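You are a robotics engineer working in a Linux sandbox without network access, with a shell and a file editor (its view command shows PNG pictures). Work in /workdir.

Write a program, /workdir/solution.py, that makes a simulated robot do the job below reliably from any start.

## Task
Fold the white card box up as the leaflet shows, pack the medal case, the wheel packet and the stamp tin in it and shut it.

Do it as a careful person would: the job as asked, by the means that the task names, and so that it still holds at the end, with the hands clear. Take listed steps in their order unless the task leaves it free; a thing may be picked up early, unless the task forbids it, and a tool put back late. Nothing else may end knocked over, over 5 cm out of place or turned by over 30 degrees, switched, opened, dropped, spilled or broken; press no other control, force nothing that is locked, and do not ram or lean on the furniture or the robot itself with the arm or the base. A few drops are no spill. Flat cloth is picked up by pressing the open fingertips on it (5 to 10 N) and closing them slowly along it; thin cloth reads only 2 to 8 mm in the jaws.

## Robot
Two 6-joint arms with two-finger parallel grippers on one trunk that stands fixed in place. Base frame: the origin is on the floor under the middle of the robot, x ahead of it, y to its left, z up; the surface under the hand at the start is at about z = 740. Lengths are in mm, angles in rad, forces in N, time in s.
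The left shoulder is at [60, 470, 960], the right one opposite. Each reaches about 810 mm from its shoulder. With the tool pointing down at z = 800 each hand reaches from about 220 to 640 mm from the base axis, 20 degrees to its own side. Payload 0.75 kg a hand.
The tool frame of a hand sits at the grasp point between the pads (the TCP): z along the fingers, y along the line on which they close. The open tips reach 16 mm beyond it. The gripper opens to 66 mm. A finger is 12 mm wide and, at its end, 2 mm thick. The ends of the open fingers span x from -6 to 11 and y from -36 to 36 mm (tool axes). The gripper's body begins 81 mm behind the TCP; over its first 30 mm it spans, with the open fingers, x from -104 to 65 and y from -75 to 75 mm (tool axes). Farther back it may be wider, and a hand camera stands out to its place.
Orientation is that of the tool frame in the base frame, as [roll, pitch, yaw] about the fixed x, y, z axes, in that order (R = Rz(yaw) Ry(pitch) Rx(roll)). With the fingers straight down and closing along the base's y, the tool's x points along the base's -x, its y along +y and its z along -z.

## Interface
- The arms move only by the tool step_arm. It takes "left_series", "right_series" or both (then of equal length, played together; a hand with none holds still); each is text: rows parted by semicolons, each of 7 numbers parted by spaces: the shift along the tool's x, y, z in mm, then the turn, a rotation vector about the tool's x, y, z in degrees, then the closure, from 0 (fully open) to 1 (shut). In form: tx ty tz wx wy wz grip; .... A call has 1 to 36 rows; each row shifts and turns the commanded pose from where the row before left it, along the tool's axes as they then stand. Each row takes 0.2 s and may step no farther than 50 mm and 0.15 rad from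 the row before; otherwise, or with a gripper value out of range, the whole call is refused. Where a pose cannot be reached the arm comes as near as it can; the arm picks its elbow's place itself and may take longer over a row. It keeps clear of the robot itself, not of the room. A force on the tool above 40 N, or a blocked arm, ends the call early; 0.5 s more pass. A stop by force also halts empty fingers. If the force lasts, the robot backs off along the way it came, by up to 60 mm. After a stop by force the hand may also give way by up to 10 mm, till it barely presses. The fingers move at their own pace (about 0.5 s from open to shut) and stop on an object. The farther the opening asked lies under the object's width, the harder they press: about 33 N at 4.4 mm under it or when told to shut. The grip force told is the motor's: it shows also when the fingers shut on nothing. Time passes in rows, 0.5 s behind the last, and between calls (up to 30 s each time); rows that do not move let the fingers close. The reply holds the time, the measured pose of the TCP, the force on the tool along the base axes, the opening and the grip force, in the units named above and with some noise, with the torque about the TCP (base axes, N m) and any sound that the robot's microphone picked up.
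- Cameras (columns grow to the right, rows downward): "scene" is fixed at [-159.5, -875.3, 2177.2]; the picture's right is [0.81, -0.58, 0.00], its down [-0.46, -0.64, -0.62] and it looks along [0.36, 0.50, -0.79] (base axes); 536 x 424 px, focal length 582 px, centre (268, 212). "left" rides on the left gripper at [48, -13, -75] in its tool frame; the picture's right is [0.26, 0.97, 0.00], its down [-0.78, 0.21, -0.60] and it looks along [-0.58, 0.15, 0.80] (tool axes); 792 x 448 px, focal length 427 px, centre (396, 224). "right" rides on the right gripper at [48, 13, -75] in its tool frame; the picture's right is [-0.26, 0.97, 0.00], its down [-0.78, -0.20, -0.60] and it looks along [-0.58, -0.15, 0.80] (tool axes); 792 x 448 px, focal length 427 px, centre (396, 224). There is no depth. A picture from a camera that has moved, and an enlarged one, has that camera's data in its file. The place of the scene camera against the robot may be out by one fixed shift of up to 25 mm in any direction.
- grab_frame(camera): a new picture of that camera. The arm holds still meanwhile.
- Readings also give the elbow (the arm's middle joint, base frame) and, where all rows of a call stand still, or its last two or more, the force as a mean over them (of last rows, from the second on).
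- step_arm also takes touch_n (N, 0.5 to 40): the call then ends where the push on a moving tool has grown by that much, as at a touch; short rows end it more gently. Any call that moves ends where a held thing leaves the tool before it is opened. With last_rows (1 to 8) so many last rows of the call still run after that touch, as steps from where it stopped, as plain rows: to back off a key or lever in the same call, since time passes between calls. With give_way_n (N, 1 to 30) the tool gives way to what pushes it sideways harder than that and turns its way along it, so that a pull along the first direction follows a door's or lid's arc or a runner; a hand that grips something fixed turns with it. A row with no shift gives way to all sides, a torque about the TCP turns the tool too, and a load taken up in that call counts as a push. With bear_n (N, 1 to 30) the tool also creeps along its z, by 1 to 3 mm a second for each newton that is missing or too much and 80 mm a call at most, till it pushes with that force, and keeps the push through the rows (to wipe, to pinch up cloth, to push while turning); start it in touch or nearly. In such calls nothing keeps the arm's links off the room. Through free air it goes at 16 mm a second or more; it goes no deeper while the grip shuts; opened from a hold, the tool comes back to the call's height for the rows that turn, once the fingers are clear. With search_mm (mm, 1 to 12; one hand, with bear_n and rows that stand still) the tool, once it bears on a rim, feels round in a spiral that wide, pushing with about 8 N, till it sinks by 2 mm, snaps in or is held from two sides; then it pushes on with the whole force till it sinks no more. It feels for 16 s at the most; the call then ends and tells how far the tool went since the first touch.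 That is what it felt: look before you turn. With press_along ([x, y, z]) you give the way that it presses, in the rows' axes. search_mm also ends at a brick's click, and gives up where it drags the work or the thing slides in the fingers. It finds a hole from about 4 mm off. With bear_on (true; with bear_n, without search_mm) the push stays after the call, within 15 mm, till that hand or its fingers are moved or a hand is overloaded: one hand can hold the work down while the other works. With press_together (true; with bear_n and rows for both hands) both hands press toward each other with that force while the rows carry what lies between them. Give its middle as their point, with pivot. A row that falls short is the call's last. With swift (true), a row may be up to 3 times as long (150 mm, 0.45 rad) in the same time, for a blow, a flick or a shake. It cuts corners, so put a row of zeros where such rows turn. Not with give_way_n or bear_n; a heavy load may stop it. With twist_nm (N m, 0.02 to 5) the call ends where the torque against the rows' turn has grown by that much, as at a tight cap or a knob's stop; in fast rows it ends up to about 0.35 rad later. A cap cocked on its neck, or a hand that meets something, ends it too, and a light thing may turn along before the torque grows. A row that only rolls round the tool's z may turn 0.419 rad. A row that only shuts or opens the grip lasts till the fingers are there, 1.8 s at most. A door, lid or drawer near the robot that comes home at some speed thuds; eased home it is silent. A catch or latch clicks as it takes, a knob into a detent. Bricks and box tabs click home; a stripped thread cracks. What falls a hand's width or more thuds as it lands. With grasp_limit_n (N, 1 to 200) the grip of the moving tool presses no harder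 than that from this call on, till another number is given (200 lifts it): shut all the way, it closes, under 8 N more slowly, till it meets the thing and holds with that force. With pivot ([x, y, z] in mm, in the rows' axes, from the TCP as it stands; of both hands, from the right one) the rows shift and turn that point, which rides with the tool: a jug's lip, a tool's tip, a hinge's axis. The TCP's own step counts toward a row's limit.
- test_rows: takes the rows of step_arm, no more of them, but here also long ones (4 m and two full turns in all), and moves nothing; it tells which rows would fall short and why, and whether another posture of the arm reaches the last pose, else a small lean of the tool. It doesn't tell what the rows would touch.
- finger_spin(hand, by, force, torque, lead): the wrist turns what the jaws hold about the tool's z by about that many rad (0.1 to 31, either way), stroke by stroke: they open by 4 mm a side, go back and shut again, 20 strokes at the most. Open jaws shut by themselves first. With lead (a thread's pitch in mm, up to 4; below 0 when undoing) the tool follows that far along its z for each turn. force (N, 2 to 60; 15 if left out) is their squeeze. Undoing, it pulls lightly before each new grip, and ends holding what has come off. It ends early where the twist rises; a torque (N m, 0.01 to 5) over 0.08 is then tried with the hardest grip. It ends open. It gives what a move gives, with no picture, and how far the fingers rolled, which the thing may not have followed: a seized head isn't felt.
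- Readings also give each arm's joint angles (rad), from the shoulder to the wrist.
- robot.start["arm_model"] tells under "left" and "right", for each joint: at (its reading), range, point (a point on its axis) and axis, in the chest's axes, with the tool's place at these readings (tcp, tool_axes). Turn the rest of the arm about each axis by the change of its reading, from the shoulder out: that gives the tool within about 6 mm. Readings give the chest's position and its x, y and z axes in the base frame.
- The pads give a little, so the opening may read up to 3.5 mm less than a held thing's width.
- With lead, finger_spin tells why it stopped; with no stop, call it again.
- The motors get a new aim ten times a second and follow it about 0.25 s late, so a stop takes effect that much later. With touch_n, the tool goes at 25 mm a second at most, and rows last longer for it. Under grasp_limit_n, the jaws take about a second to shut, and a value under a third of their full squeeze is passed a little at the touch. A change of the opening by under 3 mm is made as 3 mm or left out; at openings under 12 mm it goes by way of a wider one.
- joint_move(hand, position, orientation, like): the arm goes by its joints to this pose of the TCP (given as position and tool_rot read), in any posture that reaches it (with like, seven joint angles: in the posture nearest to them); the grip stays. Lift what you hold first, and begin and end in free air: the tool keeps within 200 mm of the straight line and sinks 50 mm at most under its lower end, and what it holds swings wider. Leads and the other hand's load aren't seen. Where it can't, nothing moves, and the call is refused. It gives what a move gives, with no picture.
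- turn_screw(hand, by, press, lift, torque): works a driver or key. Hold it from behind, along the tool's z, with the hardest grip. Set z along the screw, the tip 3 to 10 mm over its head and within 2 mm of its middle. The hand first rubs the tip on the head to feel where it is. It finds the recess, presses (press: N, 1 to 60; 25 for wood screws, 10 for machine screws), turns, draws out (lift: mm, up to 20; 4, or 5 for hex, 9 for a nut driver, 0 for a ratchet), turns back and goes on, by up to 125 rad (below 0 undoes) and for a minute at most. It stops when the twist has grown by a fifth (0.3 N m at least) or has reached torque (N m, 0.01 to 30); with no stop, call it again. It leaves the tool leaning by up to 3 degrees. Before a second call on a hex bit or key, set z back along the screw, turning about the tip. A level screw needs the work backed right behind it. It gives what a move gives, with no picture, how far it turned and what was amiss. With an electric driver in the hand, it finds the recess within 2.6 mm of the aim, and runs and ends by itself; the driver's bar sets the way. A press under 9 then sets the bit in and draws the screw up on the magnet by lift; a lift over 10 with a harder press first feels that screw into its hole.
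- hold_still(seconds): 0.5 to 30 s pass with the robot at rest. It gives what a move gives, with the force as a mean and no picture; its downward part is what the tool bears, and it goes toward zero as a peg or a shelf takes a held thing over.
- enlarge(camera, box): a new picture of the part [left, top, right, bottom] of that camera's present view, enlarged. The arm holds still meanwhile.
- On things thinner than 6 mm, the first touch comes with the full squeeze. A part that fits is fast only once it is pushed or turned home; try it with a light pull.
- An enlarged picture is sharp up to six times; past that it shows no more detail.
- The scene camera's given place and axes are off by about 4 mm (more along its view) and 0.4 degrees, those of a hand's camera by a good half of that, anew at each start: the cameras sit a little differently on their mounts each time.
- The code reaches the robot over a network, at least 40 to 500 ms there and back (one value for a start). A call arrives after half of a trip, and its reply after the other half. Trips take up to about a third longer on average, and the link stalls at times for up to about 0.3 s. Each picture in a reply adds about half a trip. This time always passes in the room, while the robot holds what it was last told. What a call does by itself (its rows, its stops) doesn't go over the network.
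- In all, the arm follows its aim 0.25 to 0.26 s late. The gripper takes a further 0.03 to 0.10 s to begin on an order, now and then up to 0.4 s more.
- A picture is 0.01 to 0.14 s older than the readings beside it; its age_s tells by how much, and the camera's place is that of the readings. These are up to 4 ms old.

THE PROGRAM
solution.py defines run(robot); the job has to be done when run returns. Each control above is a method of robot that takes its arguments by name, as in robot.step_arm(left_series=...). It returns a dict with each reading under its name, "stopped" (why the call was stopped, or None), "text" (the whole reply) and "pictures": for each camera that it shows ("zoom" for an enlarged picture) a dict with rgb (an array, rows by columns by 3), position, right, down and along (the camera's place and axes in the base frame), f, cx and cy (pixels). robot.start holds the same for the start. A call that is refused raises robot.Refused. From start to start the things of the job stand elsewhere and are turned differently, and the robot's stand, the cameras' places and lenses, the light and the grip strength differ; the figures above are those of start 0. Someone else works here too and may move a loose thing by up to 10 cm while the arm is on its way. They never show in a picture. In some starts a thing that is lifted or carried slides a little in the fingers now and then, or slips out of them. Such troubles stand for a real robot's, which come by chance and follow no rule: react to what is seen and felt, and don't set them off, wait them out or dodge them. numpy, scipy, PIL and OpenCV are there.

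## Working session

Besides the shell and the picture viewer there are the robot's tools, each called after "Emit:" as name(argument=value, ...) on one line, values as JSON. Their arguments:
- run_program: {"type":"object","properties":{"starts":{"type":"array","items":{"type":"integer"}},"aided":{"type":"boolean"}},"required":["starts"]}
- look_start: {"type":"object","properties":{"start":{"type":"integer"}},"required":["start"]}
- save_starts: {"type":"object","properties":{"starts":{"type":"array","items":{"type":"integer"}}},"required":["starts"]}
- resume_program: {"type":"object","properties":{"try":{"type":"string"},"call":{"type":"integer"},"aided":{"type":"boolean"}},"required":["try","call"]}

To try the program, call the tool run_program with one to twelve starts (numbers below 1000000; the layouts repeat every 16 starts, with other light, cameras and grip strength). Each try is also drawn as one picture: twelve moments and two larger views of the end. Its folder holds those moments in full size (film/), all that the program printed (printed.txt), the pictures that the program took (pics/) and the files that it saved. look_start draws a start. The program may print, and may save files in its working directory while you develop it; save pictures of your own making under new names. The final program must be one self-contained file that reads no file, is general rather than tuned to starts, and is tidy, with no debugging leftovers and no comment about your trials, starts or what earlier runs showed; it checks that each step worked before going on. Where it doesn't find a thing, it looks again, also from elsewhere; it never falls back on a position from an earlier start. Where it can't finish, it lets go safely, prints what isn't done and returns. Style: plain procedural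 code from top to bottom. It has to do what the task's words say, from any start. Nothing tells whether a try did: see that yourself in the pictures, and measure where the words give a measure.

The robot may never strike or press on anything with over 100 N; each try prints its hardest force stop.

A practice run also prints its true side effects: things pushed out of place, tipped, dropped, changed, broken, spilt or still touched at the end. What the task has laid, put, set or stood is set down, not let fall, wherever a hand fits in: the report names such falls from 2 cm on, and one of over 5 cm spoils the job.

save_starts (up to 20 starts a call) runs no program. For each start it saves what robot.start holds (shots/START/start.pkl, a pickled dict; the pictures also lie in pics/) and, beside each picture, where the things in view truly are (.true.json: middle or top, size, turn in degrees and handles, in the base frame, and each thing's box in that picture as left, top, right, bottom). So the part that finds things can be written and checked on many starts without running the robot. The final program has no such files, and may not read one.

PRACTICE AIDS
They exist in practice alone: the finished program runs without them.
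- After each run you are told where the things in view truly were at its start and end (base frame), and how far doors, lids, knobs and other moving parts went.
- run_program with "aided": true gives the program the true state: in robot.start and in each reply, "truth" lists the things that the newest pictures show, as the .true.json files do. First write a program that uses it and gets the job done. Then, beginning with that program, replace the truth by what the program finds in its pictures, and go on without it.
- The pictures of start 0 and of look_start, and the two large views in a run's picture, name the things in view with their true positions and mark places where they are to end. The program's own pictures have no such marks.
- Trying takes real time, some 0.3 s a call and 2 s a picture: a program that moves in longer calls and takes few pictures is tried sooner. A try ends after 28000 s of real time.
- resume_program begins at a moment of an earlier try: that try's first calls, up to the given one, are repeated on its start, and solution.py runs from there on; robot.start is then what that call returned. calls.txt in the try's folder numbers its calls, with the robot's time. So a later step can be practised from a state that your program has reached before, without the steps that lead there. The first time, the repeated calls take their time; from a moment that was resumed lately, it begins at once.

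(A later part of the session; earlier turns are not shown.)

View /workdir/runs/029_start15/film.png

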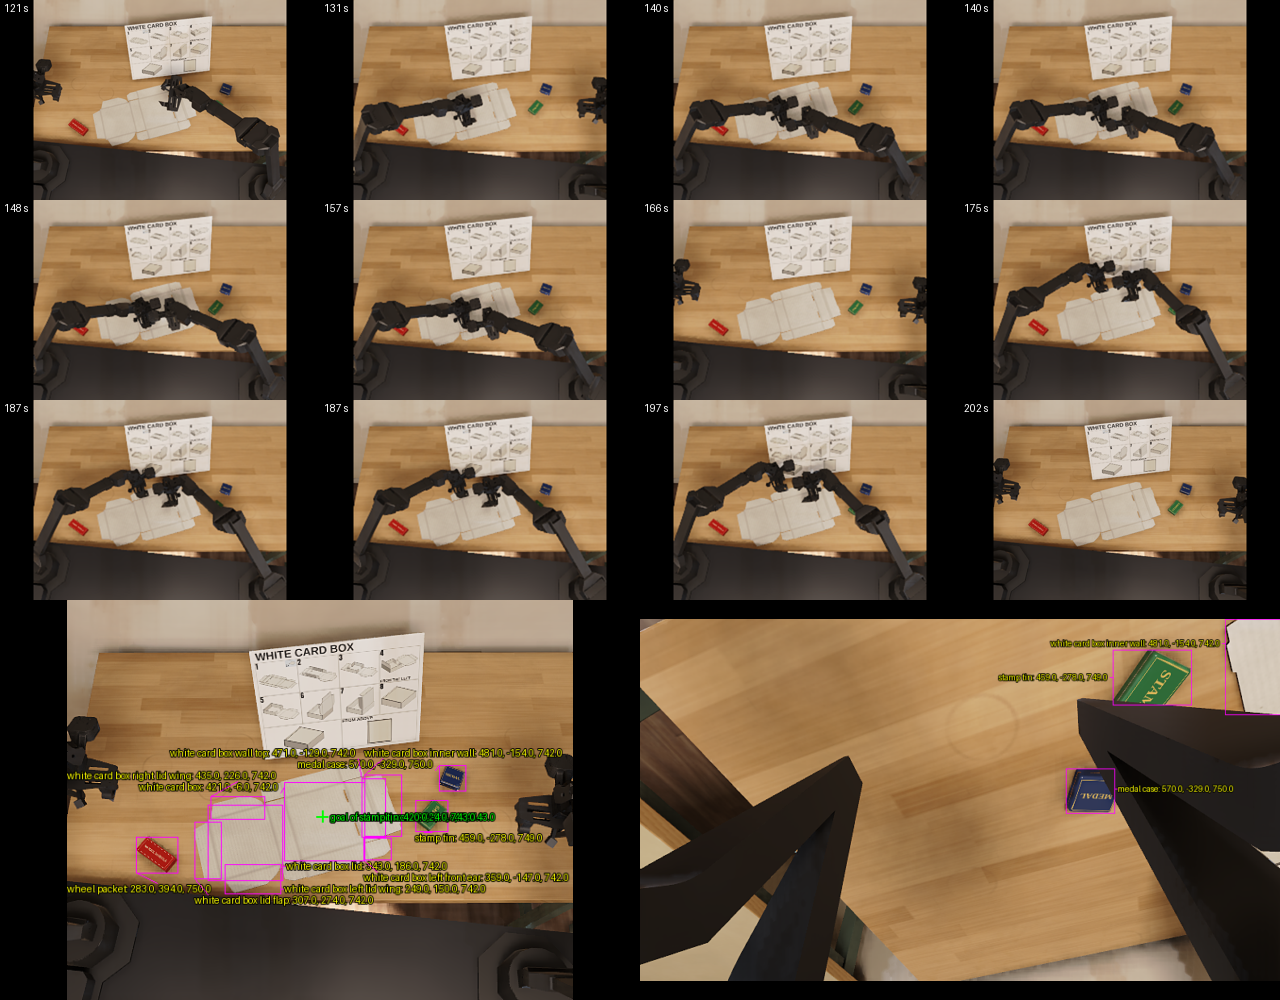

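```bash
cd /workdir; python3 tools_truth.py | cut -c1-260; cat dev/ortho.py; ls pics | head -50
```

```text
0 L [282.3, 57.0, 1052.2] R [411.8, -269.3, 1036.3] sh [60.0, 470.0, 0.0] [-0.1, -0.2, 960.1] cam [-159.5 -875.3 2177.2] 582.5 427.4
     white card box [442.0, -85.0, 741.0] [173.0, 163.0, 3.0] 19.0 [740.0, 743.0]
     medal case [433.0, -365.0, 750.0] [54.0, 54.0, 20.0] 126.0 [740.0, 760.0]
     wheel packet [363.0, 377.0, 750.0] [95.0, 40.0, 20.0] -149.0 [740.0, 760.0]
     stamp tin [539.0, -335.0, 749.0] [75.0, 46.0, 18.0] -153.0 [740.0, 758.0]
1 L [325.5, 262.7, 1070.7] R [348.5, -55.1, 1030.4] sh [60.0, 470.0, 0.0] [0.0, -0.1, 960.0] cam [ -65.8 1092.1 1536.2] 582.5 427.4
     white card box [512.0, 189.0, 741.0] [173.0, 163.0, 3.0] 9.0 [740.0, 743.0]
     medal case [432.0, -158.0, 750.0] [54.0, 54.0, 20.0] -52.0 [740.0, 760.0]
     white card box inside [512.0, 191.0, 743.0] [146.0, 126.0] 9.0 None
     wheel packet [333.0, 485.0, 750.0] [95.0, 40.0, 20.0] 73.0 [740.0, 760.0]
     stamp tin [598.0, -265.0, 749.0] [75.0, 46.0, 18.0] -85.0 [740.0, 758.0]
2 L [337.6, 102.1, 1028.4] R [363.6, -203.9, 1001.5] sh [60.0, 470.0, 0.0] [0.1, 0.1, 960.0] cam [ 163.9 -656.9 1410.2] 552.2 427.4
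     white card box [414.0, -88.0, 741.0] [173.0, 163.0, 3.0] -7.0 [740.0, 743.0]
     medal case [407.0, -317.0, 750.0] [54.0, 54.0, 20.0] -31.0 [740.0, 760.0]
     white card box inside [414.0, -86.0, 743.0] [146.0, 126.0] -7.0 None
     wheel packet [445.0, 371.0, 750.0] [95.0, 40.0, 20.0] 53.0 [740.0, 760.0]
     stamp tin [566.0, -305.0, 749.0] [75.0, 46.0, 18.0] -22.0 [740.0, 758.0]
3 L [350.3, 28.2, 973.0] R [422.2, -374.8, 989.9] sh [60.0, 470.0, 0.0] [0.0, -0.1, 960.0] cam [ 192.2 1300.4 1805.5] 582.5 427.4
     white card box [440.0, -101.0, 741.0] [173.0, 163.0, 3.0] -5.0 [740.0, 743.0]
     medal case [295.0, -312.0, 750.0] [54.0, 54.0, 20.0] 61.0 [740.0, 760.0]
     white card box inside [440.0, -99.0, 743.0] [146.0, 126.0] -5.0 None
     wheel packet [620.0, 256.0, 750.0] [95.0, 40.0, 20.0] -31.0 [740.0, 760.0]
     stamp tin [438.0, -396.0, 749.0] [75.0, 46.0, 18.0] 29.0 [740.0, 758.0]
4 L [327.2, 133.4, 1043.2] R [326.1, -134.0, 1059.0] sh [60.0, 470.0, 0.0] [-0.2, 0.0, 960.0] cam [  430.5 -1023.5  1524.8] 582.5 427.4
     white card box [408.0, 31.0, 741.0] [173.0, 163.0, 3.0] 29.0 [740.0, 743.0]
     medal case [399.0, -229.0, 750.0] [54.0, 54.0, 20.0] -80.0 [740.0, 760.0]
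     white card box inside [407.0, 32.0, 743.0] [146.0, 126.0] 29.0 None
     wheel packet [389.0, 464.0, 750.0] [95.0, 40.0, 20.0] -15.0 [740.0, 760.0]
     stamp tin [528.0, -261.0, 749.0] [75.0, 46.0, 18.0] 75.0 [740.0, 758.0]
5 L [368.3, 197.1, 1014.1] R [393.5, -134.4, 968.5] sh [60.0, 470.0, 0.0] [0.1, -0.1, 959.9] cam [-333.6  775.2 2245.1] 582.5 427.4
     white card box [413.0, 124.0, 741.0] [173.0, 163.0, 3.0] 34.0 [740.0, 743.0]
     medal case [284.0, -183.0, 750.0] [54.0, 54.0, 20.0] -1.0 [740.0, 760.0]
     white card box inside [412.0, 125.0, 743.0] [146.0, 126.0] 34.0 None
     wheel packet [446.0, 453.0, 750.0] [95.0, 40.0, 20.0] 131.0 [740.0, 760.0]
     stamp tin [378.0, -250.0, 749.0] [75.0, 46.0, 18.0] -82.0 [740.0, 758.0]
6 L [347.8, 53.3, 1005.5] R [388.1, -277.1, 973.0] sh [60.0, 470.0, 0.0] [0.1, 0.1, 960.2] cam [  110.7 -1071.   1620.6] 582.5 427.4
     white card box [419.0, -78.0, 741.0] [173.0, 163.0, 3.0] -4.0 [740.0, 743.0]
     medal case [338.0, -354.0, 750.0] [54.0, 54.0, 20.0] -72.0 [740.0, 760.0]
     white card box inside [420.0, -76.0, 743.0] [146.0, 126.0] -4.0 None
     wheel packet [406.0, 296.0, 750.0] [95.0, 40.0, 20.0] -54.0 [740.0, 760.0]
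     stamp tin [500.0, -464.0, 749.0] [75.0, 46.0, 18.0] -7.0 [740.0, 758.0]
7 L [346.5, 60.8, 965.5] R [432.2, -381.8, 1039.7] sh [60.0, 470.0, 0.0] [-0.1, 0.1, 960.1] cam [ -206.5 -1148.4  1997.9] 582.5 427.4
     white card box [413.0, -3.0, 741.0] [173.0, 163.0, 3.0] -165.0 [740.0, 743.0]
     medal case [308.0, -363.0, 750.0] [54.0, 54.0, 20.0] -111.0 [740.0, 760.0]
     white card box inside [413.0, -5.0, 743.0] [146.0, 126.0] -165.0 None
     wheel packet [431.0, 272.0, 750.0] [95.0, 40.0, 20.0] -121.0 [740.0, 760.0]
     stamp tin [405.0, -373.0, 749.0] [75.0, 46.0, 18.0] -21.0 [740.0, 758.0]
8 L [470.4, 292.3, 972.1] R [346.1, -61.5, 1004.8] sh [60.0, 470.0, 0.0] [-0.1, 0.1, 959.9] cam [-438.3 -372.  2163.9] 582.5 427.4
     white card box [486.0, 73.0, 741.0] [173.0, 163.0, 3.0] -24.0 [740.0, 743.0]
     medal case [356.0, -184.0, 750.0] [54.0, 54.0, 20.0] 7.0 [740.0, 760.0]
     white card box inside [487.0, 75.0, 743.0] [146.0, 126.0] -24.0 None
     wheel packet [602.0, 519.0, 750.0] [95.0, 40.0, 20.0] -13.0 [740.0, 760.0]
     stamp tin [310.0, -88.0, 749.0] [75.0, 46.0, 18.0] 178.0 [740.0, 758.0]
9 L [387.8, 149.6, 945.6] R [360.3, -209.8, 1009.4] sh [60.0, 470.0, 0.0] [0.0, 0.2, 960.1] cam [ 173.8  855.6 1756.2] 582.5 427.4
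     white card box [392.0, 58.0, 741.0] [173.0, 163.0, 3.0] -157.0 [740.0, 743.0]
     medal case [289.0, -206.0, 750.0] [54.0, 54.0, 20.0] -75.0 [740.0, 760.0]
     white card box inside [393.0, 57.0, 743.0] [146.0, 126.0] -157.0 None
     wheel packet [321.0, 336.0, 750.0] [95.0, 40.0, 20.0] 149.0 [740.0, 760.0]
     stamp tin [478.0, -373.0, 749.0] [75.0, 46.0, 18.0] -79.0 [740.0, 758.0]
10 L [282.4, -46.7, 942.2] R [273.0, -361.8, 1064.8] sh [60.0, 470.0, 0.0] [-0.1, 0.0, 960.0] cam [ 433.3  677.1 1382.9] 452.7 427.4
     white card box [337.0, -177.0, 741.0] [173.0, 163.0, 3.0] 9.0 [740.0, 743.0]
     medal case [289.0, -449.0, 750.0] [54.0, 54.0, 20.0] 124.0 [740.0, 760.0]
     white card box inside [337.0, -175.0, 743.0] [146.0, 126.0] 9.0 None
     wheel packet [391.0, 255.0, 750.0] [95.0, 40.0, 20.0] -37.0 [740.0, 760.0]
     stamp tin [468.0, -453.0, 749.0] [75.0, 46.0, 18.0] 127.0 [740.0, 758.0]
11 L [349.6, 41.2, 1019.9] R [434.9, -366.7, 999.6] sh [60.0, 470.0, 0.0] [0.0, -0.1, 959.9] cam [-154.2  822.  1593.7] 582.5 427.4
     white card box [351.0, -140.0, 741.0] [173.0, 163.0, 3.0] -17.0 [740.0, 743.0]
     medal case [337.0, -452.0, 750.0] [54.0, 54.0, 20.0] 166.0 [740.0, 760.0]
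     white card box inside [352.0, -138.0, 743.0] [146.0, 126.0] -17.0 None
     wheel packet [502.0, 256.0, 750.0] [95.0, 40.0, 20.0] 18.0 [740.0, 760.0]
     stamp tin [608.0, -363.0, 749.0] [75.0, 46.0, 18.0] -2.0 [740.0, 758.0]
12 L [286.9, -15.7, 943.3] R [367.1, -433.0, 978.7] sh [60.0, 470.0, 0.0] [-0.0, 0.1, 960.0] cam [-393.7  880.1 2004.6] 582.5 427.4
     white card box [360.0, -125.0, 741.0] [173.0, 163.0, 3.0] 0.0 [740.0, 743.0]
     medal case [279.0, -531.0, 750.0] [54.0, 54.0, 20.0] 83.0 [740.0, 760.0]
     white card box inside [360.0, -124.0, 743.0] [146.0, 126.0] 0.0 None
     wheel packet [421.0, 268.0, 750.0] [95.0, 40.0, 20.0] -180.0 [740.0, 760.0]
     stamp tin [290.0, -427.0, 749.0] [75.0, 46.0, 18.0] 32.0 [740.0, 758.0]
13 L [286.9, -5.7, 990.7] R [302.9, -326.2, 1026.8] sh [60.0, 470.0, 0.0] [-0.2, -0.1, 959.9] cam [-522.7 1095.3 1839.7] 582.5 427.4
     white card box [376.0, -172.0, 741.0] [173.0, 163.0, 3.0] 5.0 [740.0, 743.0]
     medal case [518.0, -361.0, 750.0] [54.0, 54.0, 20.0] 62.0 [740.0, 760.0]
     white card box inside [376.0, -170.0, 743.0] [146.0, 126.0] 5.0 None
     wheel packet [274.0, 363.0, 750.0] [95.0, 40.0, 20.0] -178.0 [740.0, 760.0]
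     stamp tin [433.0, -456.0, 749.0] [75.0, 46.0, 18.0] 171.0 [740.0, 758.0]
14 L [287.9, 14.9, 1071.3] R [368.8, -367.4, 985.5] sh [60.0, 470.0, 0.0] [-0.0, -0.1, 960.0] cam [ -88.  -908.1 2257.8] 582.5 427.4
     white card box [439.0, -120.0, 741.0] [173.0, 163.0, 3.0] 22.0 [740.0, 743.0]
     medal case [420.0, -405.0, 750.0] [54.0, 54.0, 20.0] 86.0 [740.0, 760.0]
     white card box inside [438.0, -118.0, 743.0] [146.0, 126.0] 22.0 None
     wheel packet [534.0, 377.0, 750.0] [95.0, 40.0, 20.0] -125.0 [740.0, 760.0]
     stamp tin [279.0, -345.0, 749.0] [75.0, 46.0, 18.0] -63.0 [740.0, 758.0]
15 L [336.0, 107.2, 1037.3] R [326.1, -134.4, 1045.7] sh [60.0, 470.0, 0.0] [0.0, -0.0, 960.0] cam [ -91.4  -46.3 2063.7] 582.5 427.4
     white card box [417.0, 15.0, 741.0] [173.0, 163.0, 3.0] 21.0 [740.0, 743.0]
     medal case [570.0, -329.0, 750.0] [54.0, 54.0, 20.0] -107.0 [740.0, 760.0]
     white card box inside [416.0, 17.0, 743.0] [146.0, 126.0] 21.0 None
     wheel packet [283.0, 394.0, 750.0] [95.0, 40.0, 20.0] -119.0 [740.0, 760.0]
     stamp tin [459.0, -278.0, 749.0] [75.0, 46.0, 18.0] -36.0 [740.0, 758.0]
from L import *
def ortho(p,z,S=0.45):
    Y,X=np.meshgrid(np.arange(700,-700,-1/S),np.arange(950,-50,-1/S))
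    uv,_=project(camera_of(p),np.stack([X,Y,0*X+z],-1))
    im=cv2.remap(p['rgb'],uv[...,0].astype('f4'),uv[...,1].astype('f4'),cv2.INTER_LINEAR)
    for x in range(0,900,100):
        v=int((950-x)*S); im[v,::4]=(0,255,255); cv2.putText(im,str(x),(0,v),0,.35,(0,255,255))
    for y in range(-600,700,200): im[::4,int((700-y)*S)]=(0,255,255)
    return im
import sys
if __name__=='__main__':
  z=float(sys.argv[1]); ss=[int(a) for a in sys.argv[2:]]
  ims=[ortho(pickle.load(open(f'/workdir/shots/{s}/start.pkl','rb'))['pictures']['scene'],z) for s in ss]
  cv2.imwrite('/workdir/pics/a.png',np.vstack([np.hstack(ims[i:i+3]) for i in range(0,len(ims),3)])[...,::-1])
a.png
b.png
cal_005_start15.png
cal_005_start2.png
m0.png
m1.png
rect.png
s.png
z.png
```

```bash
cd /workdir/dev; cat > ortho.py <<'E'
from L import *
def ortho(p,z,S=0.36):
    Yy,Xx=np.meshgrid(np.arange(650,-650,-1/S),np.arange(900,100,-1/S))
    R=np.column_stack([p['right'],p['down'],p['along']])
    uv=project((np.array(p['position']),R,p['f'],p['cx'],p['cy']),np.stack([Xx,Yy,0*Xx+z],-1))
    im=sample(p['rgb'],uv).copy()
    for x in range(200,900,100):
        v=int((900-x)*S); im[v,::4]=(0,255,255); cv2.putText(im,str(x),(0,v),0,.35,(0,255,255))
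    for y in range(-600,700,200): im[::4,int((650-y)*S)]=(0,255,255)
    return im
import sys
if __name__=='__main__':
  ims=[ortho(pickle.load(open(f'/workdir/shots/{s}/start.pkl','rb'))['pictures']['scene'],742) for s in range(16)]
  for s,i in enumerate(ims): cv2.putText(i,str(s),(30,20),0,.7,(255,0,0),2)
  cv2.imwrite('/workdir/pics/a.png',np.vstack([np.hstack(ims[i:i+4]) for i in range(0,16,4)])[...,::-1])
E
python3 ortho.py
```

```text
(no output)
```

View /workdir/pics/a.png

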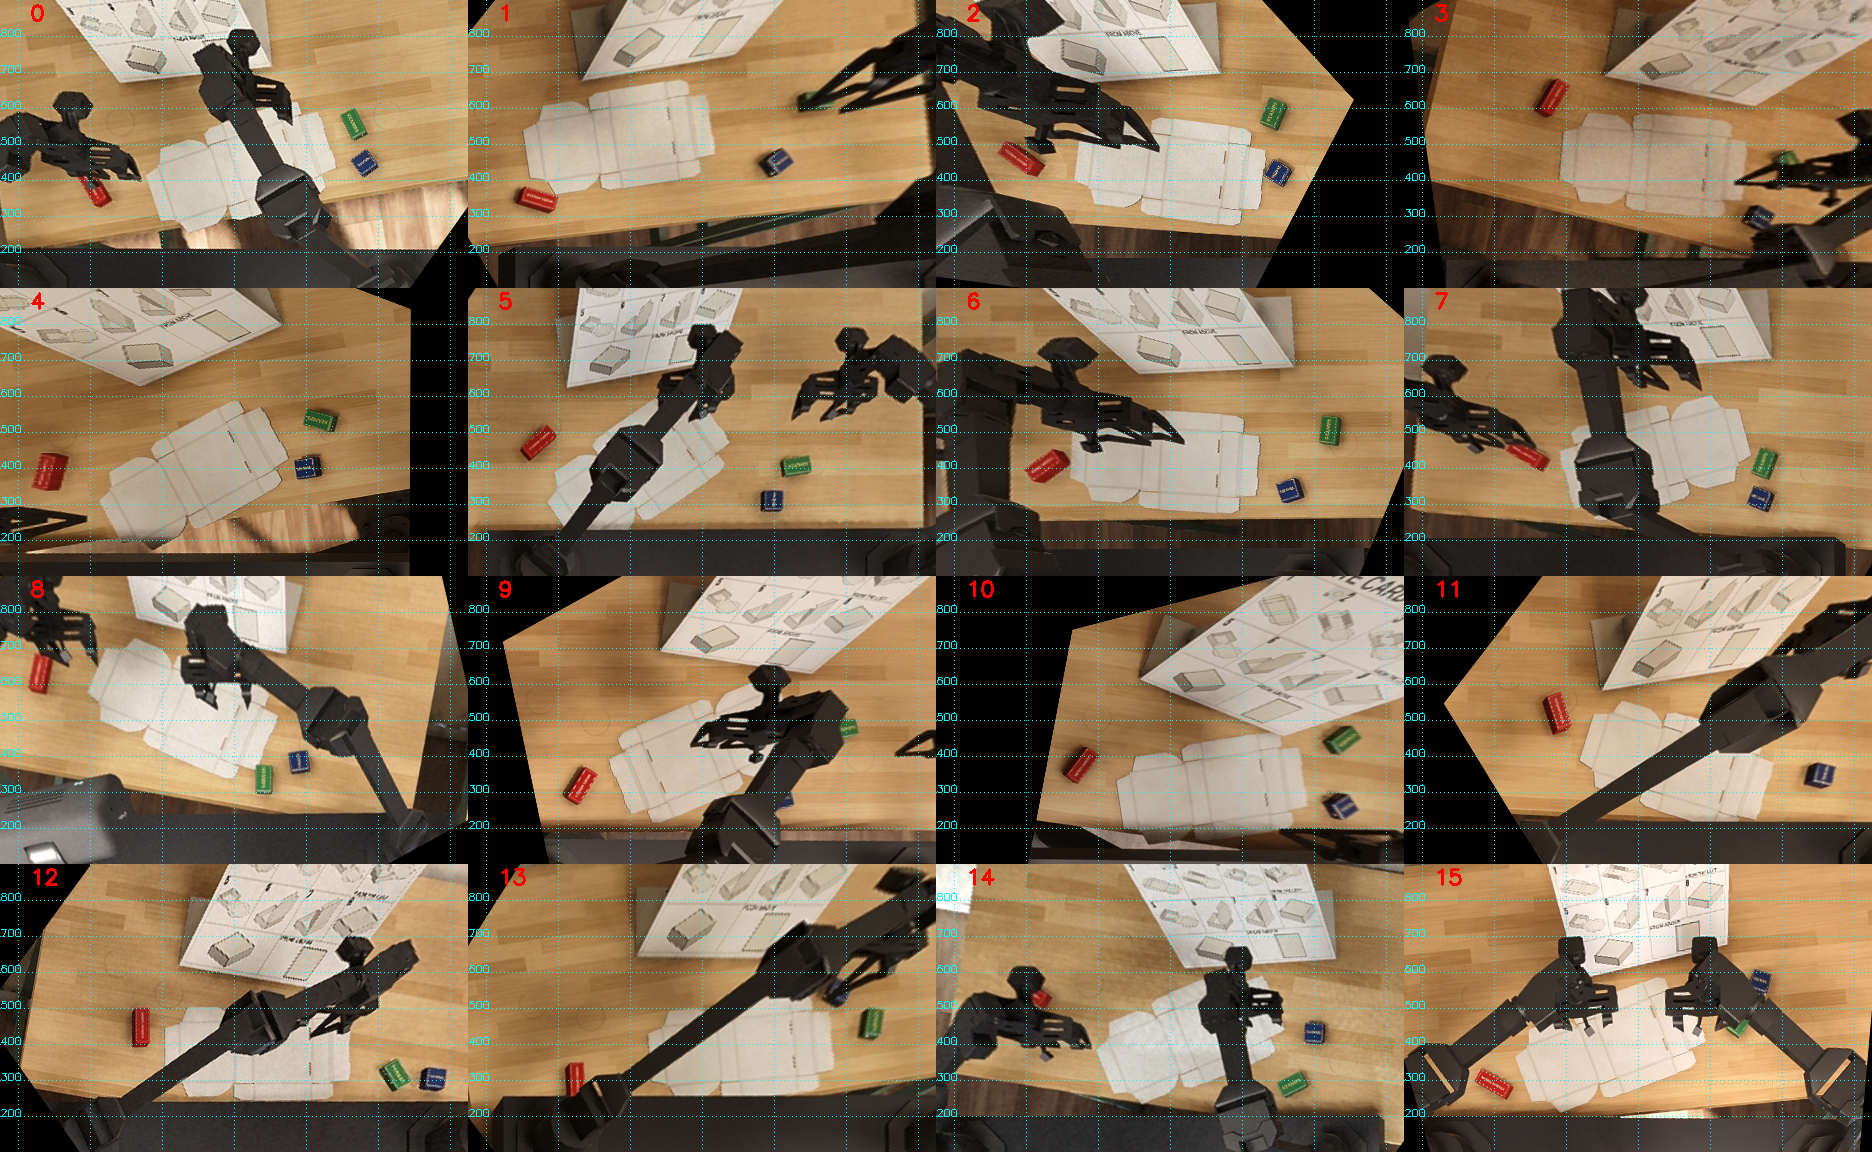

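```bash
cd /workdir/dev; cat > e_box.py <<'E'


# ---------------------------------------------------------------- choosing postures that reach and keep clear

X, Y = vec(1, 0, 0), vec(0, 1, 0)
# The hand as balls (x, y, z, radius) in the tool frame; a finger's y counts from its pad.
PALM = np.array([[x, y, -83, 21] for x in (-21, 21) for y in (-59, -20, 20, 59)]
                + [[46, 0, -80, 24], [-62, 0, -113, 27], [-88, 0, -113, 27],
                   [0, 0, -125, 44], [0, 0, -165, 38], [0, 0, -200, 42]], float)
FINGER = np.array([[x, y, z, y] for xs, y, z in (((-3, 7), 6, -2), ((-7, 8), 8.5, -14), ((-9, 9), 11, -28),
                                                   ((-8, 8), 14, -46)) for x in xs], float)
PLATFORM = np.array([[-400, -600, 783], [175, 600, 833]], float)
GOODS = {'wheel packet': (95, 40, 20), 'stamp tin': (75, 46, 18), 'medal case': (54, 54, 20)}


def lean(degrees, heading):
    """The way the fingers point when they lean from straight down toward the level direction heading."""
    a = np.radians(degrees)
    return np.sin(a) * heading - np.cos(a) * UP


def level(degrees):
    return vec(np.cos(np.radians(degrees)), np.sin(np.radians(degrees)), 0)


def at(tip, T, opening=0.0, push=NO_PUSH):
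    """Pose with the middle between the finger tips at tip and tool axes T, all in the box frame."""
    R, origin = box_frame(state['box'])
    return origin + R @ (tip - TIP * T[:, 2]), R @ T, opening, R @ push


def pad_at(point, T, facing, opening, push=NO_PUSH):
    """Pose with the lowest corner of the pad that looks along facing at point."""
    corner = 3.5 - 5.5 * np.clip(T[2, 0] / 0.05, -1, 1)
    return at(point + np.sign(facing @ T[:, 1]) * opening / 2 * T[:, 1] - corner * T[:, 0], T, opening, push)


def balls(hand, q, opening):
    """The arm from the elbow on as balls (x, y, z, radius) in the base frame; the fingers come last."""
    p, R = forward(hand, q)
    finger = FINGER + [0, opening / 2, 0, 0]
    local = np.vstack([PALM, finger, finger * [1, -1, 1, 1]])
    elbow = shoulder(hand) + rot_z(-SIDE[hand] * q[0]) @ rot_y(q[1]) @ vec(60, 0, 300)
    arm = np.linspace(elbow, p - WRIST * R[:, 2], 6)[:-1]
    return np.vstack([np.c_[arm, np.full(5, 42.0)], np.c_[p + local[:, :3] @ R.T, local[:, 3]]])


def block_gap(points, low, high):
    """Distance of points from a block."""
    return np.linalg.norm(np.maximum(np.maximum(low - points, points - high), 0), axis=-1)


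def card_blocks(folds):
    """Each panel as a block in the base frame: its axes, its origin and two opposite corners."""
    R, origin = box_frame(state['box'])
    return {name: (R @ Q, origin + R @ t, np.r_[np.min(PANELS[name][3], 0), -CARD / 2],
                   np.r_[np.max(PANELS[name][3], 0), CARD / 2]) for name, (Q, t) in panel_frames(folds).items()}


def room_blocks():
    """The leaflet and the goods that lie about, as blocks."""
    blocks = [(rot_z(place[2]), vec(*place[:2], TABLE), -vec(*GOODS[name][:2], 0) / 2, vec(*GOODS[name]) / [2, 2, 1])
              for name, place in state['goods'].items()]
    return blocks + state['leaflet']


def tightness(body, card, other=None):
    """How many mm are lacking for the balls of an arm to be well clear of everything."""
    points, radii, solid = body[:, :3], body[:, 3], len(body) - 2 * len(FINGER)
    lack = [24 - np.min(block_gap(points, *PLATFORM) - radii), 12 - np.min((points[:, 2] - radii)[:solid] - TABLE)]
    for Q, t, low, high in card:
        gap = block_gap((points - t) @ Q, low, high) - radii
        lack += [8 - gap[:solid].min(), -2 - gap[solid:].min()]
    for Q, t, low, high in room_blocks():
        lack.append((12 if high[2] > 50 else 4) - np.min(block_gap((points - t) @ Q, low, high) - radii))
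    if other is not None:
        lack.append(22 - np.min(np.linalg.norm(points[:, None] - other[:, :3], axis=2) - radii[:, None] - other[:, 3]))
    return max(0.0, *lack)


def strain(q):
    """A cost for joints near their ends, an arm at full stretch and a wrist that is nearly straight."""
    margin = np.minimum(q - LIMITS[:, 0], LIMITS[:, 1] - q).min()
    return 60 * max(0, 0.25 - margin) + 30 * max(0, 0.85 - q[2]) + 60 * max(0, 0.4 - q[4]) \
        + 4 * max(0, abs(q[3]) - 1.3) + 0.3 * abs(q[5])


def judge(hand, steps, other=None, bound=np.inf):
    """Cost of a series of (pose, blocks of card) for a hand, and the balls that it sweeps."""
    cost, swept, q = 0.0, [], None
    for (p, R, opening, _), card in steps:
        before, q = q, inverse(hand, p, R, like=q)
        if q is None or (before is not None and np.abs(q - before).max() > 2.0):
            return np.inf, None
        swept.append(balls(hand, q, opening))
        cost = max(cost, strain(q) + 2 * tightness(swept[-1], card, other))
        if cost >= bound:
            return np.inf, None
    return cost, np.vstack(swept)


def choose(hand, options, steps_of, other=None):
    """The best of the options (price, option): its cost, the option and the balls that it sweeps."""
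    best = (np.inf, None, None)
    for price, option in sorted(options, key=lambda each: each[0]):
        if price >= best[0]:
            break
        cost, swept = judge(hand, steps_of(option), other, best[0] - price)
        if price + cost < best[0]:
            best = price + cost, option, swept
    return best


def other_hand(hand):
    return HANDS[1 - HANDS.index(hand)]


def standing(folds, but=()):
    """Blocks of the panels that stand off the table."""
    frames = panel_frames(folds)
    return [block for name, block in card_blocks(folds).items()
            if name not in but and (frames[name][0][2, 2] < 0.99 or frames[name][1][2] > 12 + CARD)]


def hold_pose(grip, height=CARD, push=NO_PUSH):
    spot, T = grip
    return at(spot + height * UP - (3.5 - 5.5 * np.clip(T[2, 0] / 0.05, -1, 1)) * T[:, 0], T, 56.0, push)


def choose_hold(hand, spots, card, other):
    """How a hand can press the card to the table with both finger tips; spots are (price, place)."""
    options = [(price + 0.04 * tilt, (spot, axes(lean(tilt, level(heading)), roll * level(heading + 90))))
               for price, spot in spots for tilt in (10, 25, 40) for heading in range(0, 360, 30) for roll in (1, -1)]
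    return choose(hand, options, lambda grip: [(hold_pose(grip), card), (hold_pose(grip, 70), card)], other)
E
python3 - <<'E'
import re
s=open('/workdir/dev/dbg.py').read()
s=re.sub(r'def lean\(deg,heading\):.*?\n.*?\n.*?\n','',s,flags=re.S,count=1)
s=s[:s.index('def padpose')]+s[s.index('LOG=[]'):s.index('def roll_for')]+s[s.index('def true_box'):]
s=s.replace("""    s=_play(paths,**o); r=state['reply']
""","""    s=_play(paths,**o); r=state['reply']
    if s: print('  !stop t=%.0f'%r['clock'],s,[(h[0],boxF(h)) for h in paths])
    for l in r['text'].split('\\n'):
        if any(w in l for w in('short','body','sound','heard','click')): print('  !t=%.0f'%r['clock'],l[:200])
""")
s=s.replace("state.setdefault('push',{h:NO_PUSH for h in HANDS})","state.setdefault('push',{h:NO_PUSH for h in HANDS}); state.setdefault('goods',{}); state.setdefault('folds',{}); state.setdefault('leaflet',[(rot_z(0.127)@rot_y(0.26),vec(615,-35,740),vec(0,-200,0),vec(30,200,300))])")
open('/workdir/dev/dbg.py','w').write(s)
E
./mk.sh x1.py; cat > t.py <<'E'
from L import *
state.update(pickle.load(open('/workdir/runs/009_start15/state_cal.pkl','rb')))
for tilt in(20,27,35,45):
  for x in(-100,-140,-170):
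    Q=rot_y(np.radians(-tilt)); T=axes(Q@-UP,-Q@X)
    p,R,_,_=at(vec(x,-20,2)-15*T[:,1],T); q=inverse('right',p,R); b=balls('right',q,33)
    g=block_gap(b[:,:3],*PLATFORM)-b[:,3]; print(tilt,x,round(g.min()),g.argmin())
E
python3 t.py
```

```text
20 -100 58 8
20 -140 20 8
20 -170 -8 8
27 -100 49 8
27 -140 12 8
27 -170 -17 8
35 -100 41 8
35 -140 3 8
35 -170 -21 8
45 -100 24 15
45 -140 -10 15
45 -170 -23 16
```

```bash
cd /workdir/dev; cat > f_fold.py <<'E'


# ---------------------------------------------------------------- folding


def crease(name):
    """A flat panel's crease: a point on it, the way across the panel, the way along it, and the panel's length."""
    _, point, direction, outline = PANELS[name]
    along = vec(*direction, 0)
    across = np.cross(UP, along)
    return vec(*point, CARD / 2), across, along, np.max((np.array(outline) - point) @ across[:2])


def outside(name, degrees, radius, shift):
    """A point on the outer face of a panel that hangs on a flat one, and the way in which the face moves there."""
    point, across, along, _ = crease(name)
    a = np.radians(degrees)
    radial, inward = np.cos(a) * across + np.sin(a) * UP, np.cos(a) * UP - np.sin(a) * across
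    return point + shift * along + radius * radial - CARD / 2 * inward, radial, inward


def plan_raise(name, shifts, spots, folds, tilt=6):
    """The hands and their postures for raising a panel by its edge while the other hand holds the card down."""
    point, across, along, length = crease(name)
    stages = [(a, standing({**folds, name: a}, but=[name])) for a in (0, 50, 95, 140)]
    best = (np.inf,)
    for hand in HANDS:
        for price, shift in shifts:
            Q = rot(np.radians(tilt) * np.cross(UP, across))
            options = [(price + 0.08 * abs(side), axes(Q @ lean(side, along), roll * Q @ across))
                       for side in range(-45, 46, 9) for roll in (1, -1)]
            cost, T, swept = choose(hand, options, lambda T: [
                (pad_at(outside(name, a, length, shift)[0] + 2 * UP, T, -across, 50.0), card) for a, card in stages])
            if cost < best[0]:
                extra, grip, _ = choose_hold(other_hand(hand), spots, standing({**folds, name: 140}), swept)
                best = min(best, (cost + extra, hand, shift, T, grip), key=lambda each: each[0])
    return best
E
cat > x4.py <<'E'
def side_try(s,N,tilt,Hf=18,angs=(4,8,12,16,20,25,30),op=50,reps=2):
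    name='side+' if s>0 else 'side-'
    t0=time.time()
    cost,P,shift,T,grip=plan_raise(name,[(0,-45),(0,0),(0,45)],[(0,vec(x*s,y,0)) for x in(0,25) for y in(-55,0,55)],{},tilt)
    H=other_hand(P); print(name,'cost %.1f'%cost,P,shift,np.round(T[:,2],2),grip[0],np.round(grip[1][:,2],2),'%.1fs'%(time.time()-t0))
    _,n,along,L=crease(name)
    hold=lambda z=3,f=0,fx=0: hold_pose(grip,z,fx*n-f*UP)
    def flat(out,h,f=0,dn=0): return pad_at(outside(name,0,L+out,shift)[0]+h*UP,T,-n,op,-f*n-dn*UP)
    def arc(a,f,t):
        p,r,i=outside(name,a,L,shift); return pad_at(p,T,-n,op,-f*r+t*i)
    go(H,hold(70)); go(P,flat(6,70))
    both(6,**{H:[hold(10)],P:[flat(6,8)]})
    both(3,**{H:[hold(),hold(3,Hf)],P:[flat(6,0,0,3)]})
    k=int(np.sign(T[:,1]@n))
    for rep in range(reps):
        move(P,flat(0,0,5,5),step=2); o='  x %.1f z %.1f,'%(tipb(P,k)@n,tipb(P,k)[2])
        both(3,**{H:[hold(3,Hf,N*.5)],P:[flat(0,0,N,3)]})
        o+=' x %.1f z %.1f F%s H%s |'%(tipb(P,k)@n,tipb(P,k)[2],boxF(P),boxF(H))
        for a in angs:
            st=move(P,arc(a,N,min(a*.3,5)),step=3); o+=' %d:%s'%(a,truth()[1].get(name))
            if st: print(o,st); return
            if truth()[1].get(name,99)<a*.3 and a>6: break
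        both(3,**{H:[hold(3,Hf)],P:[arc(a,0,0),flat(6,48*np.sin(np.radians(a))),flat(6,0,0,3)]})
        print(o,'rest',truth()[1].get(name),true_box())
    both(6,**{H:[hold(),hold(70)],P:[flat(6,0),flat(6,70)]})
    play({h:swing_path(h,park_joints(h)) for h in HANDS})
def run(robot):
    load(robot)
    side_try(-1,15,6)
    side_try(1,15,6)
E
./mk.sh x4.py 009 cal; python3 dry.py v | grep cost
```

```text
side- cost 18.2 right -45 [ 0.1   0.   -0.99] [ 0. 55.  0.] [-0.56 -0.32 -0.77] 1.1s
side+ cost 4.0 left -45 [-0.09 -0.45 -0.89] [  0. -55.   0.] [ 0.    0.42 -0.91] 0.2sresume 009_start15 ['52', '126.4', 's', 'step_arm'] 126.4
```

Emit:
resume_program(try="009_start15", call=52, aided=true)

```text
start 15: the program ran to its end; ended at 220 s after 42 calls; force stops 0; side effects: none; picture: runs/030_start15/film.png
truly, at the start (base frame, mm): white card box middle [417.0, 15.0, 741.0], turned 21.0 degrees; medal case middle [570.0, -329.0, 750.0], turned -107.0 degrees; white card box inside top [416.0, 17.0, 743.0], turned 21.0 degrees; wheel packet middle [283.0, 394.0, 750.0], turned -119.0 degrees; stamp tin middle [459.0, -278.0, 749.0], turned -36.0 degrees; white card box back wall middle [379.0, 114.0, 741.0], turned to -0.0 degrees (shut 90.0, open 0.0); white card box left back ear middle [276.0, 73.0, 741.0], turned to 0.0 degrees (shut 90.0, open 0.0); white card box left front ear middle [353.0, -125.0, 741.0], turned to -0.0 degrees (shut 90.0, open 0.0); white card box lid middle [342.0, 207.0, 741.0], turned to 0.0 degrees (shut 90.0, open 0.0); white card box left lid wing middle [248.0, 174.0, 741.0], turned to 0.0 degrees (shut 90.0, open 0.0); white card box left side middle [314.0, -25.0, 741.0], turned to 0.0 degrees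 (shut 90.0, open 0.0); white card box front wall middle [455.0, -83.0, 741.0], turned to -0.0 degrees (shut 90.0, open 0.0); white card box right back ear middle [482.0, 153.0, 741.0], turned to 0.0 degrees (shut 90.0, open 0.0); white card box wall top middle [465.0, -109.0, 741.0], turned to -0.0 degrees (shut 90.0, open 0.0); white card box inner wall middle [475.0, -134.0, 741.0], turned to 0.0 degrees (shut 90.0, open 0.0); white card box right lid wing middle [435.0, 247.0, 741.0], turned to 0.0 degrees (shut 90.0, open 0.0)
truly, at the end (base frame, mm): white card box middle [416.0, 15.0, 742.0], turned 30.0 degrees; medal case middle [570.0, -329.0, 750.0], turned -107.0 degrees; white card box inside top [415.0, 17.0, 743.0], turned 30.0 degrees; wheel packet middle [283.0, 394.0, 750.0], turned -119.0 degrees; stamp tin middle [459.0, -278.0, 749.0], turned -36.0 degrees; white card box lid flap middle [263.0, 276.0, 742.0], turned to 0.0 degrees (shut 90.0, open 0.0); white card box right lid wing middle [397.0, 247.0, 742.0], turned to 0.0 degrees (shut 90.0, open 0.0); white card box lid middle [312.0, 194.0, 741.0], turned to 0.0 degrees (shut 90.0, open 0.0); white card box left front ear middle [375.0, -133.0, 745.0], turned to -0.0 degrees (shut 90.0, open 0.0); white card box right back ear middle [458.0, 162.0, 742.0], turned to 0.1 degrees (shut 90.0, open 0.0); white card box left lid wing middle [223.0, 146.0, 742.0], turned to 0.0 degrees (shut 90.0, open 0.0); white card box back wall middle [362.0, 107.0, 742.0], turned to -0.0 degrees (shut 90.0, open 0.0)
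truly, parts that move: white card box back wall turns from 90 (shut) to 0 (open) degrees: -0 at the start, -0 to -0 on the way, -0 at the end; white card box left back ear turns from 90 (shut) to 0 (open) degrees: 0 at the start, 0 to 0 on the way, 0 at the end; white card box left front ear turns from 90 (shut) to 0 (open) degrees: -0 at the start, -0 to -0 on the way, -0 at the end; white card box lid turns from 90 (shut) to 0 (open) degrees: 0 at the start, 0 to 0 on the way, 0 at the end; white card box left lid wing turns from 90 (shut) to 0 (open) degrees: 0 at the start, 0 to 0 on the way, 0 at the end; white card box left side turns from 90 (shut) to 0 (open) degrees: 0 at the start, 0 to 32.7 on the way, 9.3 at the end; white card box front wall turns from 90 (shut) to 0 (open) degrees: -0 at the start, -0 to 0.1 on the way, 0.1 at the end; white card box right back ear turns from 90 (shut) to 0 (open) degrees: 0 at the start, 0 to 0.1 on the way, 0.1 at the end
side- cost 18.2 right -45 [ 0.1   0.   -0.99] [ 0. 55.  0.] [-0.56 -0.32 -0.77] 1.3s
  x 133.2 z -0.5, x 133.0 z -0.4 F[-21  -8  10] H[ 4 11 26] | 4:0.5 8:3.9 12:7.0 16:11.0 20:12.4 25:17.0 30:23.0 rest 5.7 (array([424.,  17.]), 24.0)
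  x 131.1 z -0.3, x 124.0 z 0.7 F[-15  -5   3] H[ 9 -2 21] | 4:8.8 8:13.2 12:16.2 16:20.9 20:24.9 25:29.3 30:32.7 rest 6.6 (array([424.,  17.]), 24.0)
side+ cost 4.0 left -45 [-0.09 -0.45 -0.89] [  0. -55.   0.] [ 0.    0.42 -0.91] 0.3s
  x 136.0 z 7.8, x 107.5 z 8.1 F[6 2 9] H[-10  -2  22] | 4:0.0 8:0.0 rest -0.0 (array([425.,  17.]), 24.0)
  x 140.1 z 5.0, x 129.1 z 5.0 F[12  7  3] H[-5 -1 25] | 4:-0.0 8:-0.0 rest -0.0 (array([416.,  16.]), 30.0)
```

```bash
cd /workdir/dev; python3 - <<'E'
s=open('d_motion.py').read()
s=s.replace("""    state['lag'][hand] = np.zeros(6)
""","""    state['lag'][hand] = np.zeros(6)
    state['trim'][hand] = np.zeros(6)
""")
s=s.replace("""                p1, R1 = forward(hand, q - joint_error(q, state['errors'][hand]) - lag + give(hand, q, push))
""","""                off = joint_error(q, state['errors'][hand]) + lag + state['trim'][hand]
                p1, R1 = forward(hand, q - off + give(hand, q, push))
""")
s=s.replace("lag={}, opening","lag={}, trim={}, opening")
s=s.replace("""def park_joints""","""def trim(*hands):
    \"\"\"Allow from now on for how far these hands, which touch nothing, have come to rest from their aim.\"\"\"
    for hand in hands:
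        state['trim'][hand] = np.clip(state['trim'][hand] + joints_now(hand) - state['aim'][hand], -0.02, 0.02)


def park_joints""")
open('d_motion.py','w').write(s)
s=open('dbg.py').read()
s=s.replace("state.setdefault('goods',{});","state.setdefault('goods',{}); state.setdefault('trim',{h:np.zeros(6) for h in HANDS});")
s+='''
def cheat():
    """take box pose and folds from the truth"""
    play({h:swing_path(h,park_joints(h)) for h in HANDS}); r=state['robot'].grab_frame(camera='scene'); state['reply']['truth']=r['truth']
    b,f=truth(); state['folds']={**state['folds'],**f}
    if b is not None:
        new=vec(*b['centre'][:2],np.radians(b['yaw']))
        if np.abs((new-state['box'])*[1,1,90]).max()>1.3: state['box']=new
    print('  box',np.round(state['box'][:2]),round(np.degrees(state['box'][2])),' '.join('%s=%.0f'%kv for kv in sorted(state['folds'].items()) if abs(kv[1])>.9))
def err(h):
    R,o=box_frame(state['box']); p,T=pose_now(h); pa,Ta=pose_aimed(h); return np.round(R.T@(p+TIP*T[:,2]-pa-TIP*Ta[:,2]),1)
'''
open('dbg.py','w').write(s)
s=open('f_fold.py').read()
s=s.replace("extra, grip, _ = choose_hold(other_hand(hand), spots, standing({**folds, name: 140}), swept)",
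"""aligned = [(0.2 * max(0, abs((spot - point) @ along - shift) - 15), spot) for spot in spots]
                extra, grip, _ = choose_hold(other_hand(hand), aligned, standing({**folds, name: 140}), swept)""").replace("-across, 50.0)","-across, 30.0)")
open('f_fold.py','w').write(s)
E
cat > x4.py <<'E'
def side_try(s,N=14,tilt=6,Hf=18,op=30,top=135):
    name='side+' if s>0 else 'side-'
    cost,P,shift,T,grip=plan_raise(name,[(0,-45),(0,-20),(0,20),(0,45)],[vec(x*s,y,0) for x in(-45,-15) for y in(-55,-30,0,30,55)],state['folds'],tilt)
    H=other_hand(P); print(name,'cost %.1f'%cost,P,shift,np.round(T[:,2],2),grip[0],np.round(grip[1][:,2],2))
    _,n,along,L=crease(name)
    hold=lambda z=3,f=0,fx=0: hold_pose(grip,z,fx*n-f*UP)
    def flat(out,h,f=0,dn=0): return pad_at(outside(name,0,L+out,shift)[0]+h*UP,T,-n,op,-f*n-dn*UP)
    def arc(a,f,t):
        p,r,i=outside(name,a,L,shift); return pad_at(p,T,-n,op,-f*r+t*i)
    def arc2(a,f):
        p,r,i=outside(name,a,L,shift)
        p=p-9*UP if a<=90 else outside(name,a,L-9,shift)[0]
        if a<45: i=unit(i-r*(45-a)/30)
        return pad_at(p,T,-n,op,f*i), -f*i@n
    go(H,hold(70)); go(P,flat(5,70))
    both(6,**{H:[hold(14)],P:[flat(5,14)]}); print('  err',err(H),err(P)); trim(H,P)
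    both(3,**{H:[hold(8)],P:[flat(5,6)]}); print('  err',err(H),err(P)); trim(H,P)
    both(3,**{H:[hold(),hold(3,Hf)],P:[flat(5,0),flat(5,0,0,9)]}); o='  dn %s'%err(P)
    both(3,**{H:[hold(3,Hf,N*.5)],P:[flat(0,0,N,8)]}); o+=' in %s'%err(P)
    move(P,flat(0,0,N,4),flat(0,0,N,0),step=3); o+=' un %s'%err(P)
    for a in(8,16,24,32,40):
        move(P,arc(a,N,min(a*.3,6)),step=3); o+=' %d:%s'%(a,truth()[1].get(name))
    both(3,**{H:[hold(3,Hf)],P:[arc(a,0,0),flat(6,28),flat(6,4)]})
    print(o,'rest',truth()[1].get(name),true_box()); o='  '
    move(P,flat(6,2),flat(0,2),step=3)
    for a in(20,35,50,65,80,95,110,125,top):
        pose,fx=arc2(a,9); both(3,**{H:[hold(3,Hf,fx*.6)],P:[pose]}); o+=' %d:%s %s'%(a,truth()[1].get(name),err(P))
    both(3,**{H:[hold(3,Hf)],P:[arc2(a,0)[0] for a in(top,120,105,90,80)]})
    print(o,'rest',truth()[1].get(name),true_box())
    both(6,**{H:[hold(),hold(100)],P:[flat(-25,45),flat(-25,100)]})
    cheat()
def run(robot):
    load(robot)
    side_try(-1); save('a')
    side_try(1); save('b')
E
./mk.sh x4.py 009 cal; python3 dry.py v | grep -E "cost|dry|rror"
```

```text
KeyError: 'truth'
side- cost 7.0 right 20 [ 0.1   0.   -0.99] [45. 55.  0.] [-0.32 -0.56 -0.77]resume 009_start15 ['52', '126.4', 's', 'step_arm'] 126.4
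```

```bash
cd /workdir/dev; sed -i "s/return {'pictures':{camera:p,'zoom':p}}/return {'pictures':{camera:p,'zoom':p},'truth':[]}/" dry.py; sed -i "s/\[{'name':'white card box','centre':\[0,0,0\],'yaw':0,'tilt':0}\]/[{'name':'white card box','centre':[*state['box'][:2],0],'yaw':np.degrees(state['box'][2]),'tilt':0}]/" dry.py;  python3 dry.py v | grep -E "cost|dry|rror"
```

```text
dry ok 111.29999999999995
side- cost 7.0 right 20 [ 0.1   0.   -0.99] [45. 55.  0.] [-0.32 -0.56 -0.77]
side+ cost 4.5 left -45 [-0.09 -0.45 -0.89] [-45.  30.   0.] [ 0.64  0.   -0.77]
```

Emit:
resume_program(try="009_start15", call=52, aided=true)

```text
start 15: the program ran to its end; ended at 256 s after 54 calls; force stops 0; side effects: none; picture: runs/031_start15/film.png
truly, at the start (base frame, mm): white card box middle [417.0, 15.0, 741.0], turned 21.0 degrees; medal case middle [570.0, -329.0, 750.0], turned -107.0 degrees; white card box inside top [416.0, 17.0, 743.0], turned 21.0 degrees; wheel packet middle [283.0, 394.0, 750.0], turned -119.0 degrees; stamp tin middle [459.0, -278.0, 749.0], turned -36.0 degrees; white card box back wall middle [379.0, 114.0, 741.0], turned to -0.0 degrees (shut 90.0, open 0.0); white card box left back ear middle [276.0, 73.0, 741.0], turned to 0.0 degrees (shut 90.0, open 0.0); white card box left front ear middle [353.0, -125.0, 741.0], turned to -0.0 degrees (shut 90.0, open 0.0); white card box lid middle [342.0, 207.0, 741.0], turned to 0.0 degrees (shut 90.0, open 0.0); white card box left lid wing middle [248.0, 174.0, 741.0], turned to 0.0 degrees (shut 90.0, open 0.0); white card box left side middle [314.0, -25.0, 741.0], turned to 0.0 degrees (shut 90.0, open 0.0); white card box front wall middle [455.0,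 -83.0, 741.0], turned to -0.0 degrees (shut 90.0, open 0.0); white card box right back ear middle [482.0, 153.0, 741.0], turned to 0.0 degrees (shut 90.0, open 0.0); white card box wall top middle [465.0, -109.0, 741.0], turned to -0.0 degrees (shut 90.0, open 0.0); white card box inner wall middle [475.0, -134.0, 741.0], turned to 0.0 degrees (shut 90.0, open 0.0); white card box right lid wing middle [435.0, 247.0, 741.0], turned to 0.0 degrees (shut 90.0, open 0.0)
truly, at the end (base frame, mm): white card box middle [415.0, 17.0, 742.0], turned 22.0 degrees; medal case middle [570.0, -329.0, 750.0], turned -107.0 degrees; white card box inside top [415.0, 18.0, 743.0], turned 22.0 degrees; wheel packet middle [283.0, 394.0, 750.0], turned -119.0 degrees; stamp tin middle [459.0, -278.0, 749.0], turned -36.0 degrees; white card box lid flap middle [300.0, 296.0, 741.0], turned to -0.0 degrees (shut 90.0, open 0.0); white card box right lid wing middle [429.0, 248.0, 742.0], turned to 0.0 degrees (shut 90.0, open 0.0); white card box lid middle [337.0, 207.0, 741.0], turned to 0.0 degrees (shut 90.0, open 0.0); white card box left lid wing middle [243.0, 172.0, 742.0], turned to 0.0 degrees (shut 90.0, open 0.0); white card box left front ear middle [364.0, -121.0, 762.0], turned to -1.3 degrees (shut 90.0, open 0.0); white card box right back ear middle [460.0, 149.0, 765.0], turned to -0.8 degrees (shut 90.0, open 0.0); white card box back wall middle [375.0, 114.0, 742.0], turned to -0.0 degrees (shut 90.0, open 0.0); white card box inner wall middle [476.0, -131.0, 742.0], turned to -0.0 degrees (shut 90.0, open 0.0)
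truly, parts that move: white card box back wall turns from 90 (shut) to 0 (open) degrees: -0 at the start, -0 to -0 on the way, -0 at the end; white card box left back ear turns from 90 (shut) to 0 (open) degrees: 0 at the start, -4.2 to 0 on the way, -1.3 at the end; white card box left front ear turns from 90 (shut) to 0 (open) degrees: -0 at the start, -4.2 to -0 on the way, -1.3 at the end; white card box lid turns from 90 (shut) to 0 (open) degrees: 0 at the start, 0 to 0 on the way, 0 at the end; white card box left lid wing turns from 90 (shut) to 0 (open) degrees: 0 at the start, 0 to 0 on the way, 0 at the end; white card box left side turns from 90 (shut) to 0 (open) degrees: 0 at the start, 0 to 137.1 on the way, 58.5 at the end; white card box front wall turns from 90 (shut) to 0 (open) degrees: -0 at the start, -0 to -0 on the way, 0 at the end; white card box right back ear turns from 90 (shut) to 0 (open) degrees: 0 at the start, -9.7 to 0 on the way, -0.8 at the end
side- cost 7.0 right 20 [ 0.1   0.   -0.99] [45. 55.  0.] [-0.32 -0.56 -0.77]
  err [ 1.  -0.5  1. ] [-0.6 -0.4 -0.4]
  err [ 1.3 -2.2  1.5] [0.1 0.6 0.7]
  dn [-1.8 -0.9 -0.7] in [ 2.7 -1.9 -0.5] un [ 2.9 -1.9 -0.4] 8:2.8 16:7.5 24:15.0 32:22.2 40:30.6 rest 9.6 (array([419.,  15.]), 21.0)
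   20:15.1 [ 3.1 -2.8  1. ] 35:28.9 [ 1.9 -2.6  0.1] 50:52.2 [ 5.6 -1.   4.4] 65:76.3 [12.3 -1.2  7.5] 80:87.0 [ 8.9 -1.2  4.8] 95:101.7 [ 8.  -1.6  3.6] 110:115.6 [ 7.9 -3.1  1.4] 125:129.0 [ 6.7 -4.9 -0.2] 135:137.1 [ 5.6 -5.5 -0.7] rest 73.6 (array([419.,  15.]), 21.0)
  box [418.  16.] 21 front ear-=-1
saved a 189.0
side+ cost 4.5 left -45 [-0.09 -0.45 -0.89] [-45.  30.   0.] [ 0.64  0.   -0.77]
  err [ 1.6 -0.6  1.2] [-3.5  3.2 -3.6]
  err [ 1.8 -0.1  2.4] [-1.7 -0.2 -1.4]
  dn [ 2.  -1.5  1. ] in [-2.7  2.1  1.1] un [-2.7  2.4  1.3] 8:2.9 16:9.3 24:16.4 32:25.1 40:32.6 rest 10.1 (array([416.,  18.]), 22.0)
   20:15.1 [-2.4 -0.7  1.2] 35:29.3 [-0.8 -0.7  0.8] 50:42.2 [ 1.4 -0.8  0. ] 65:58.3 [ 1.6 -1.1  1.9] 80:93.4 [-13.3  -5.   -1.4] 95:121.9 [-19.5  -4.1  -6. ] 110:134.3 [-18.4  -2.9  -6.4] 125:136.5 [-10.3  -2.6  -3.1] 135:139.6 [-6.6 -2.8 -0.8] rest 78.2 (array([416.,  18.]), 22.0)
  box [415.  17.] 22 front ear-=-1
saved b 255.6
```

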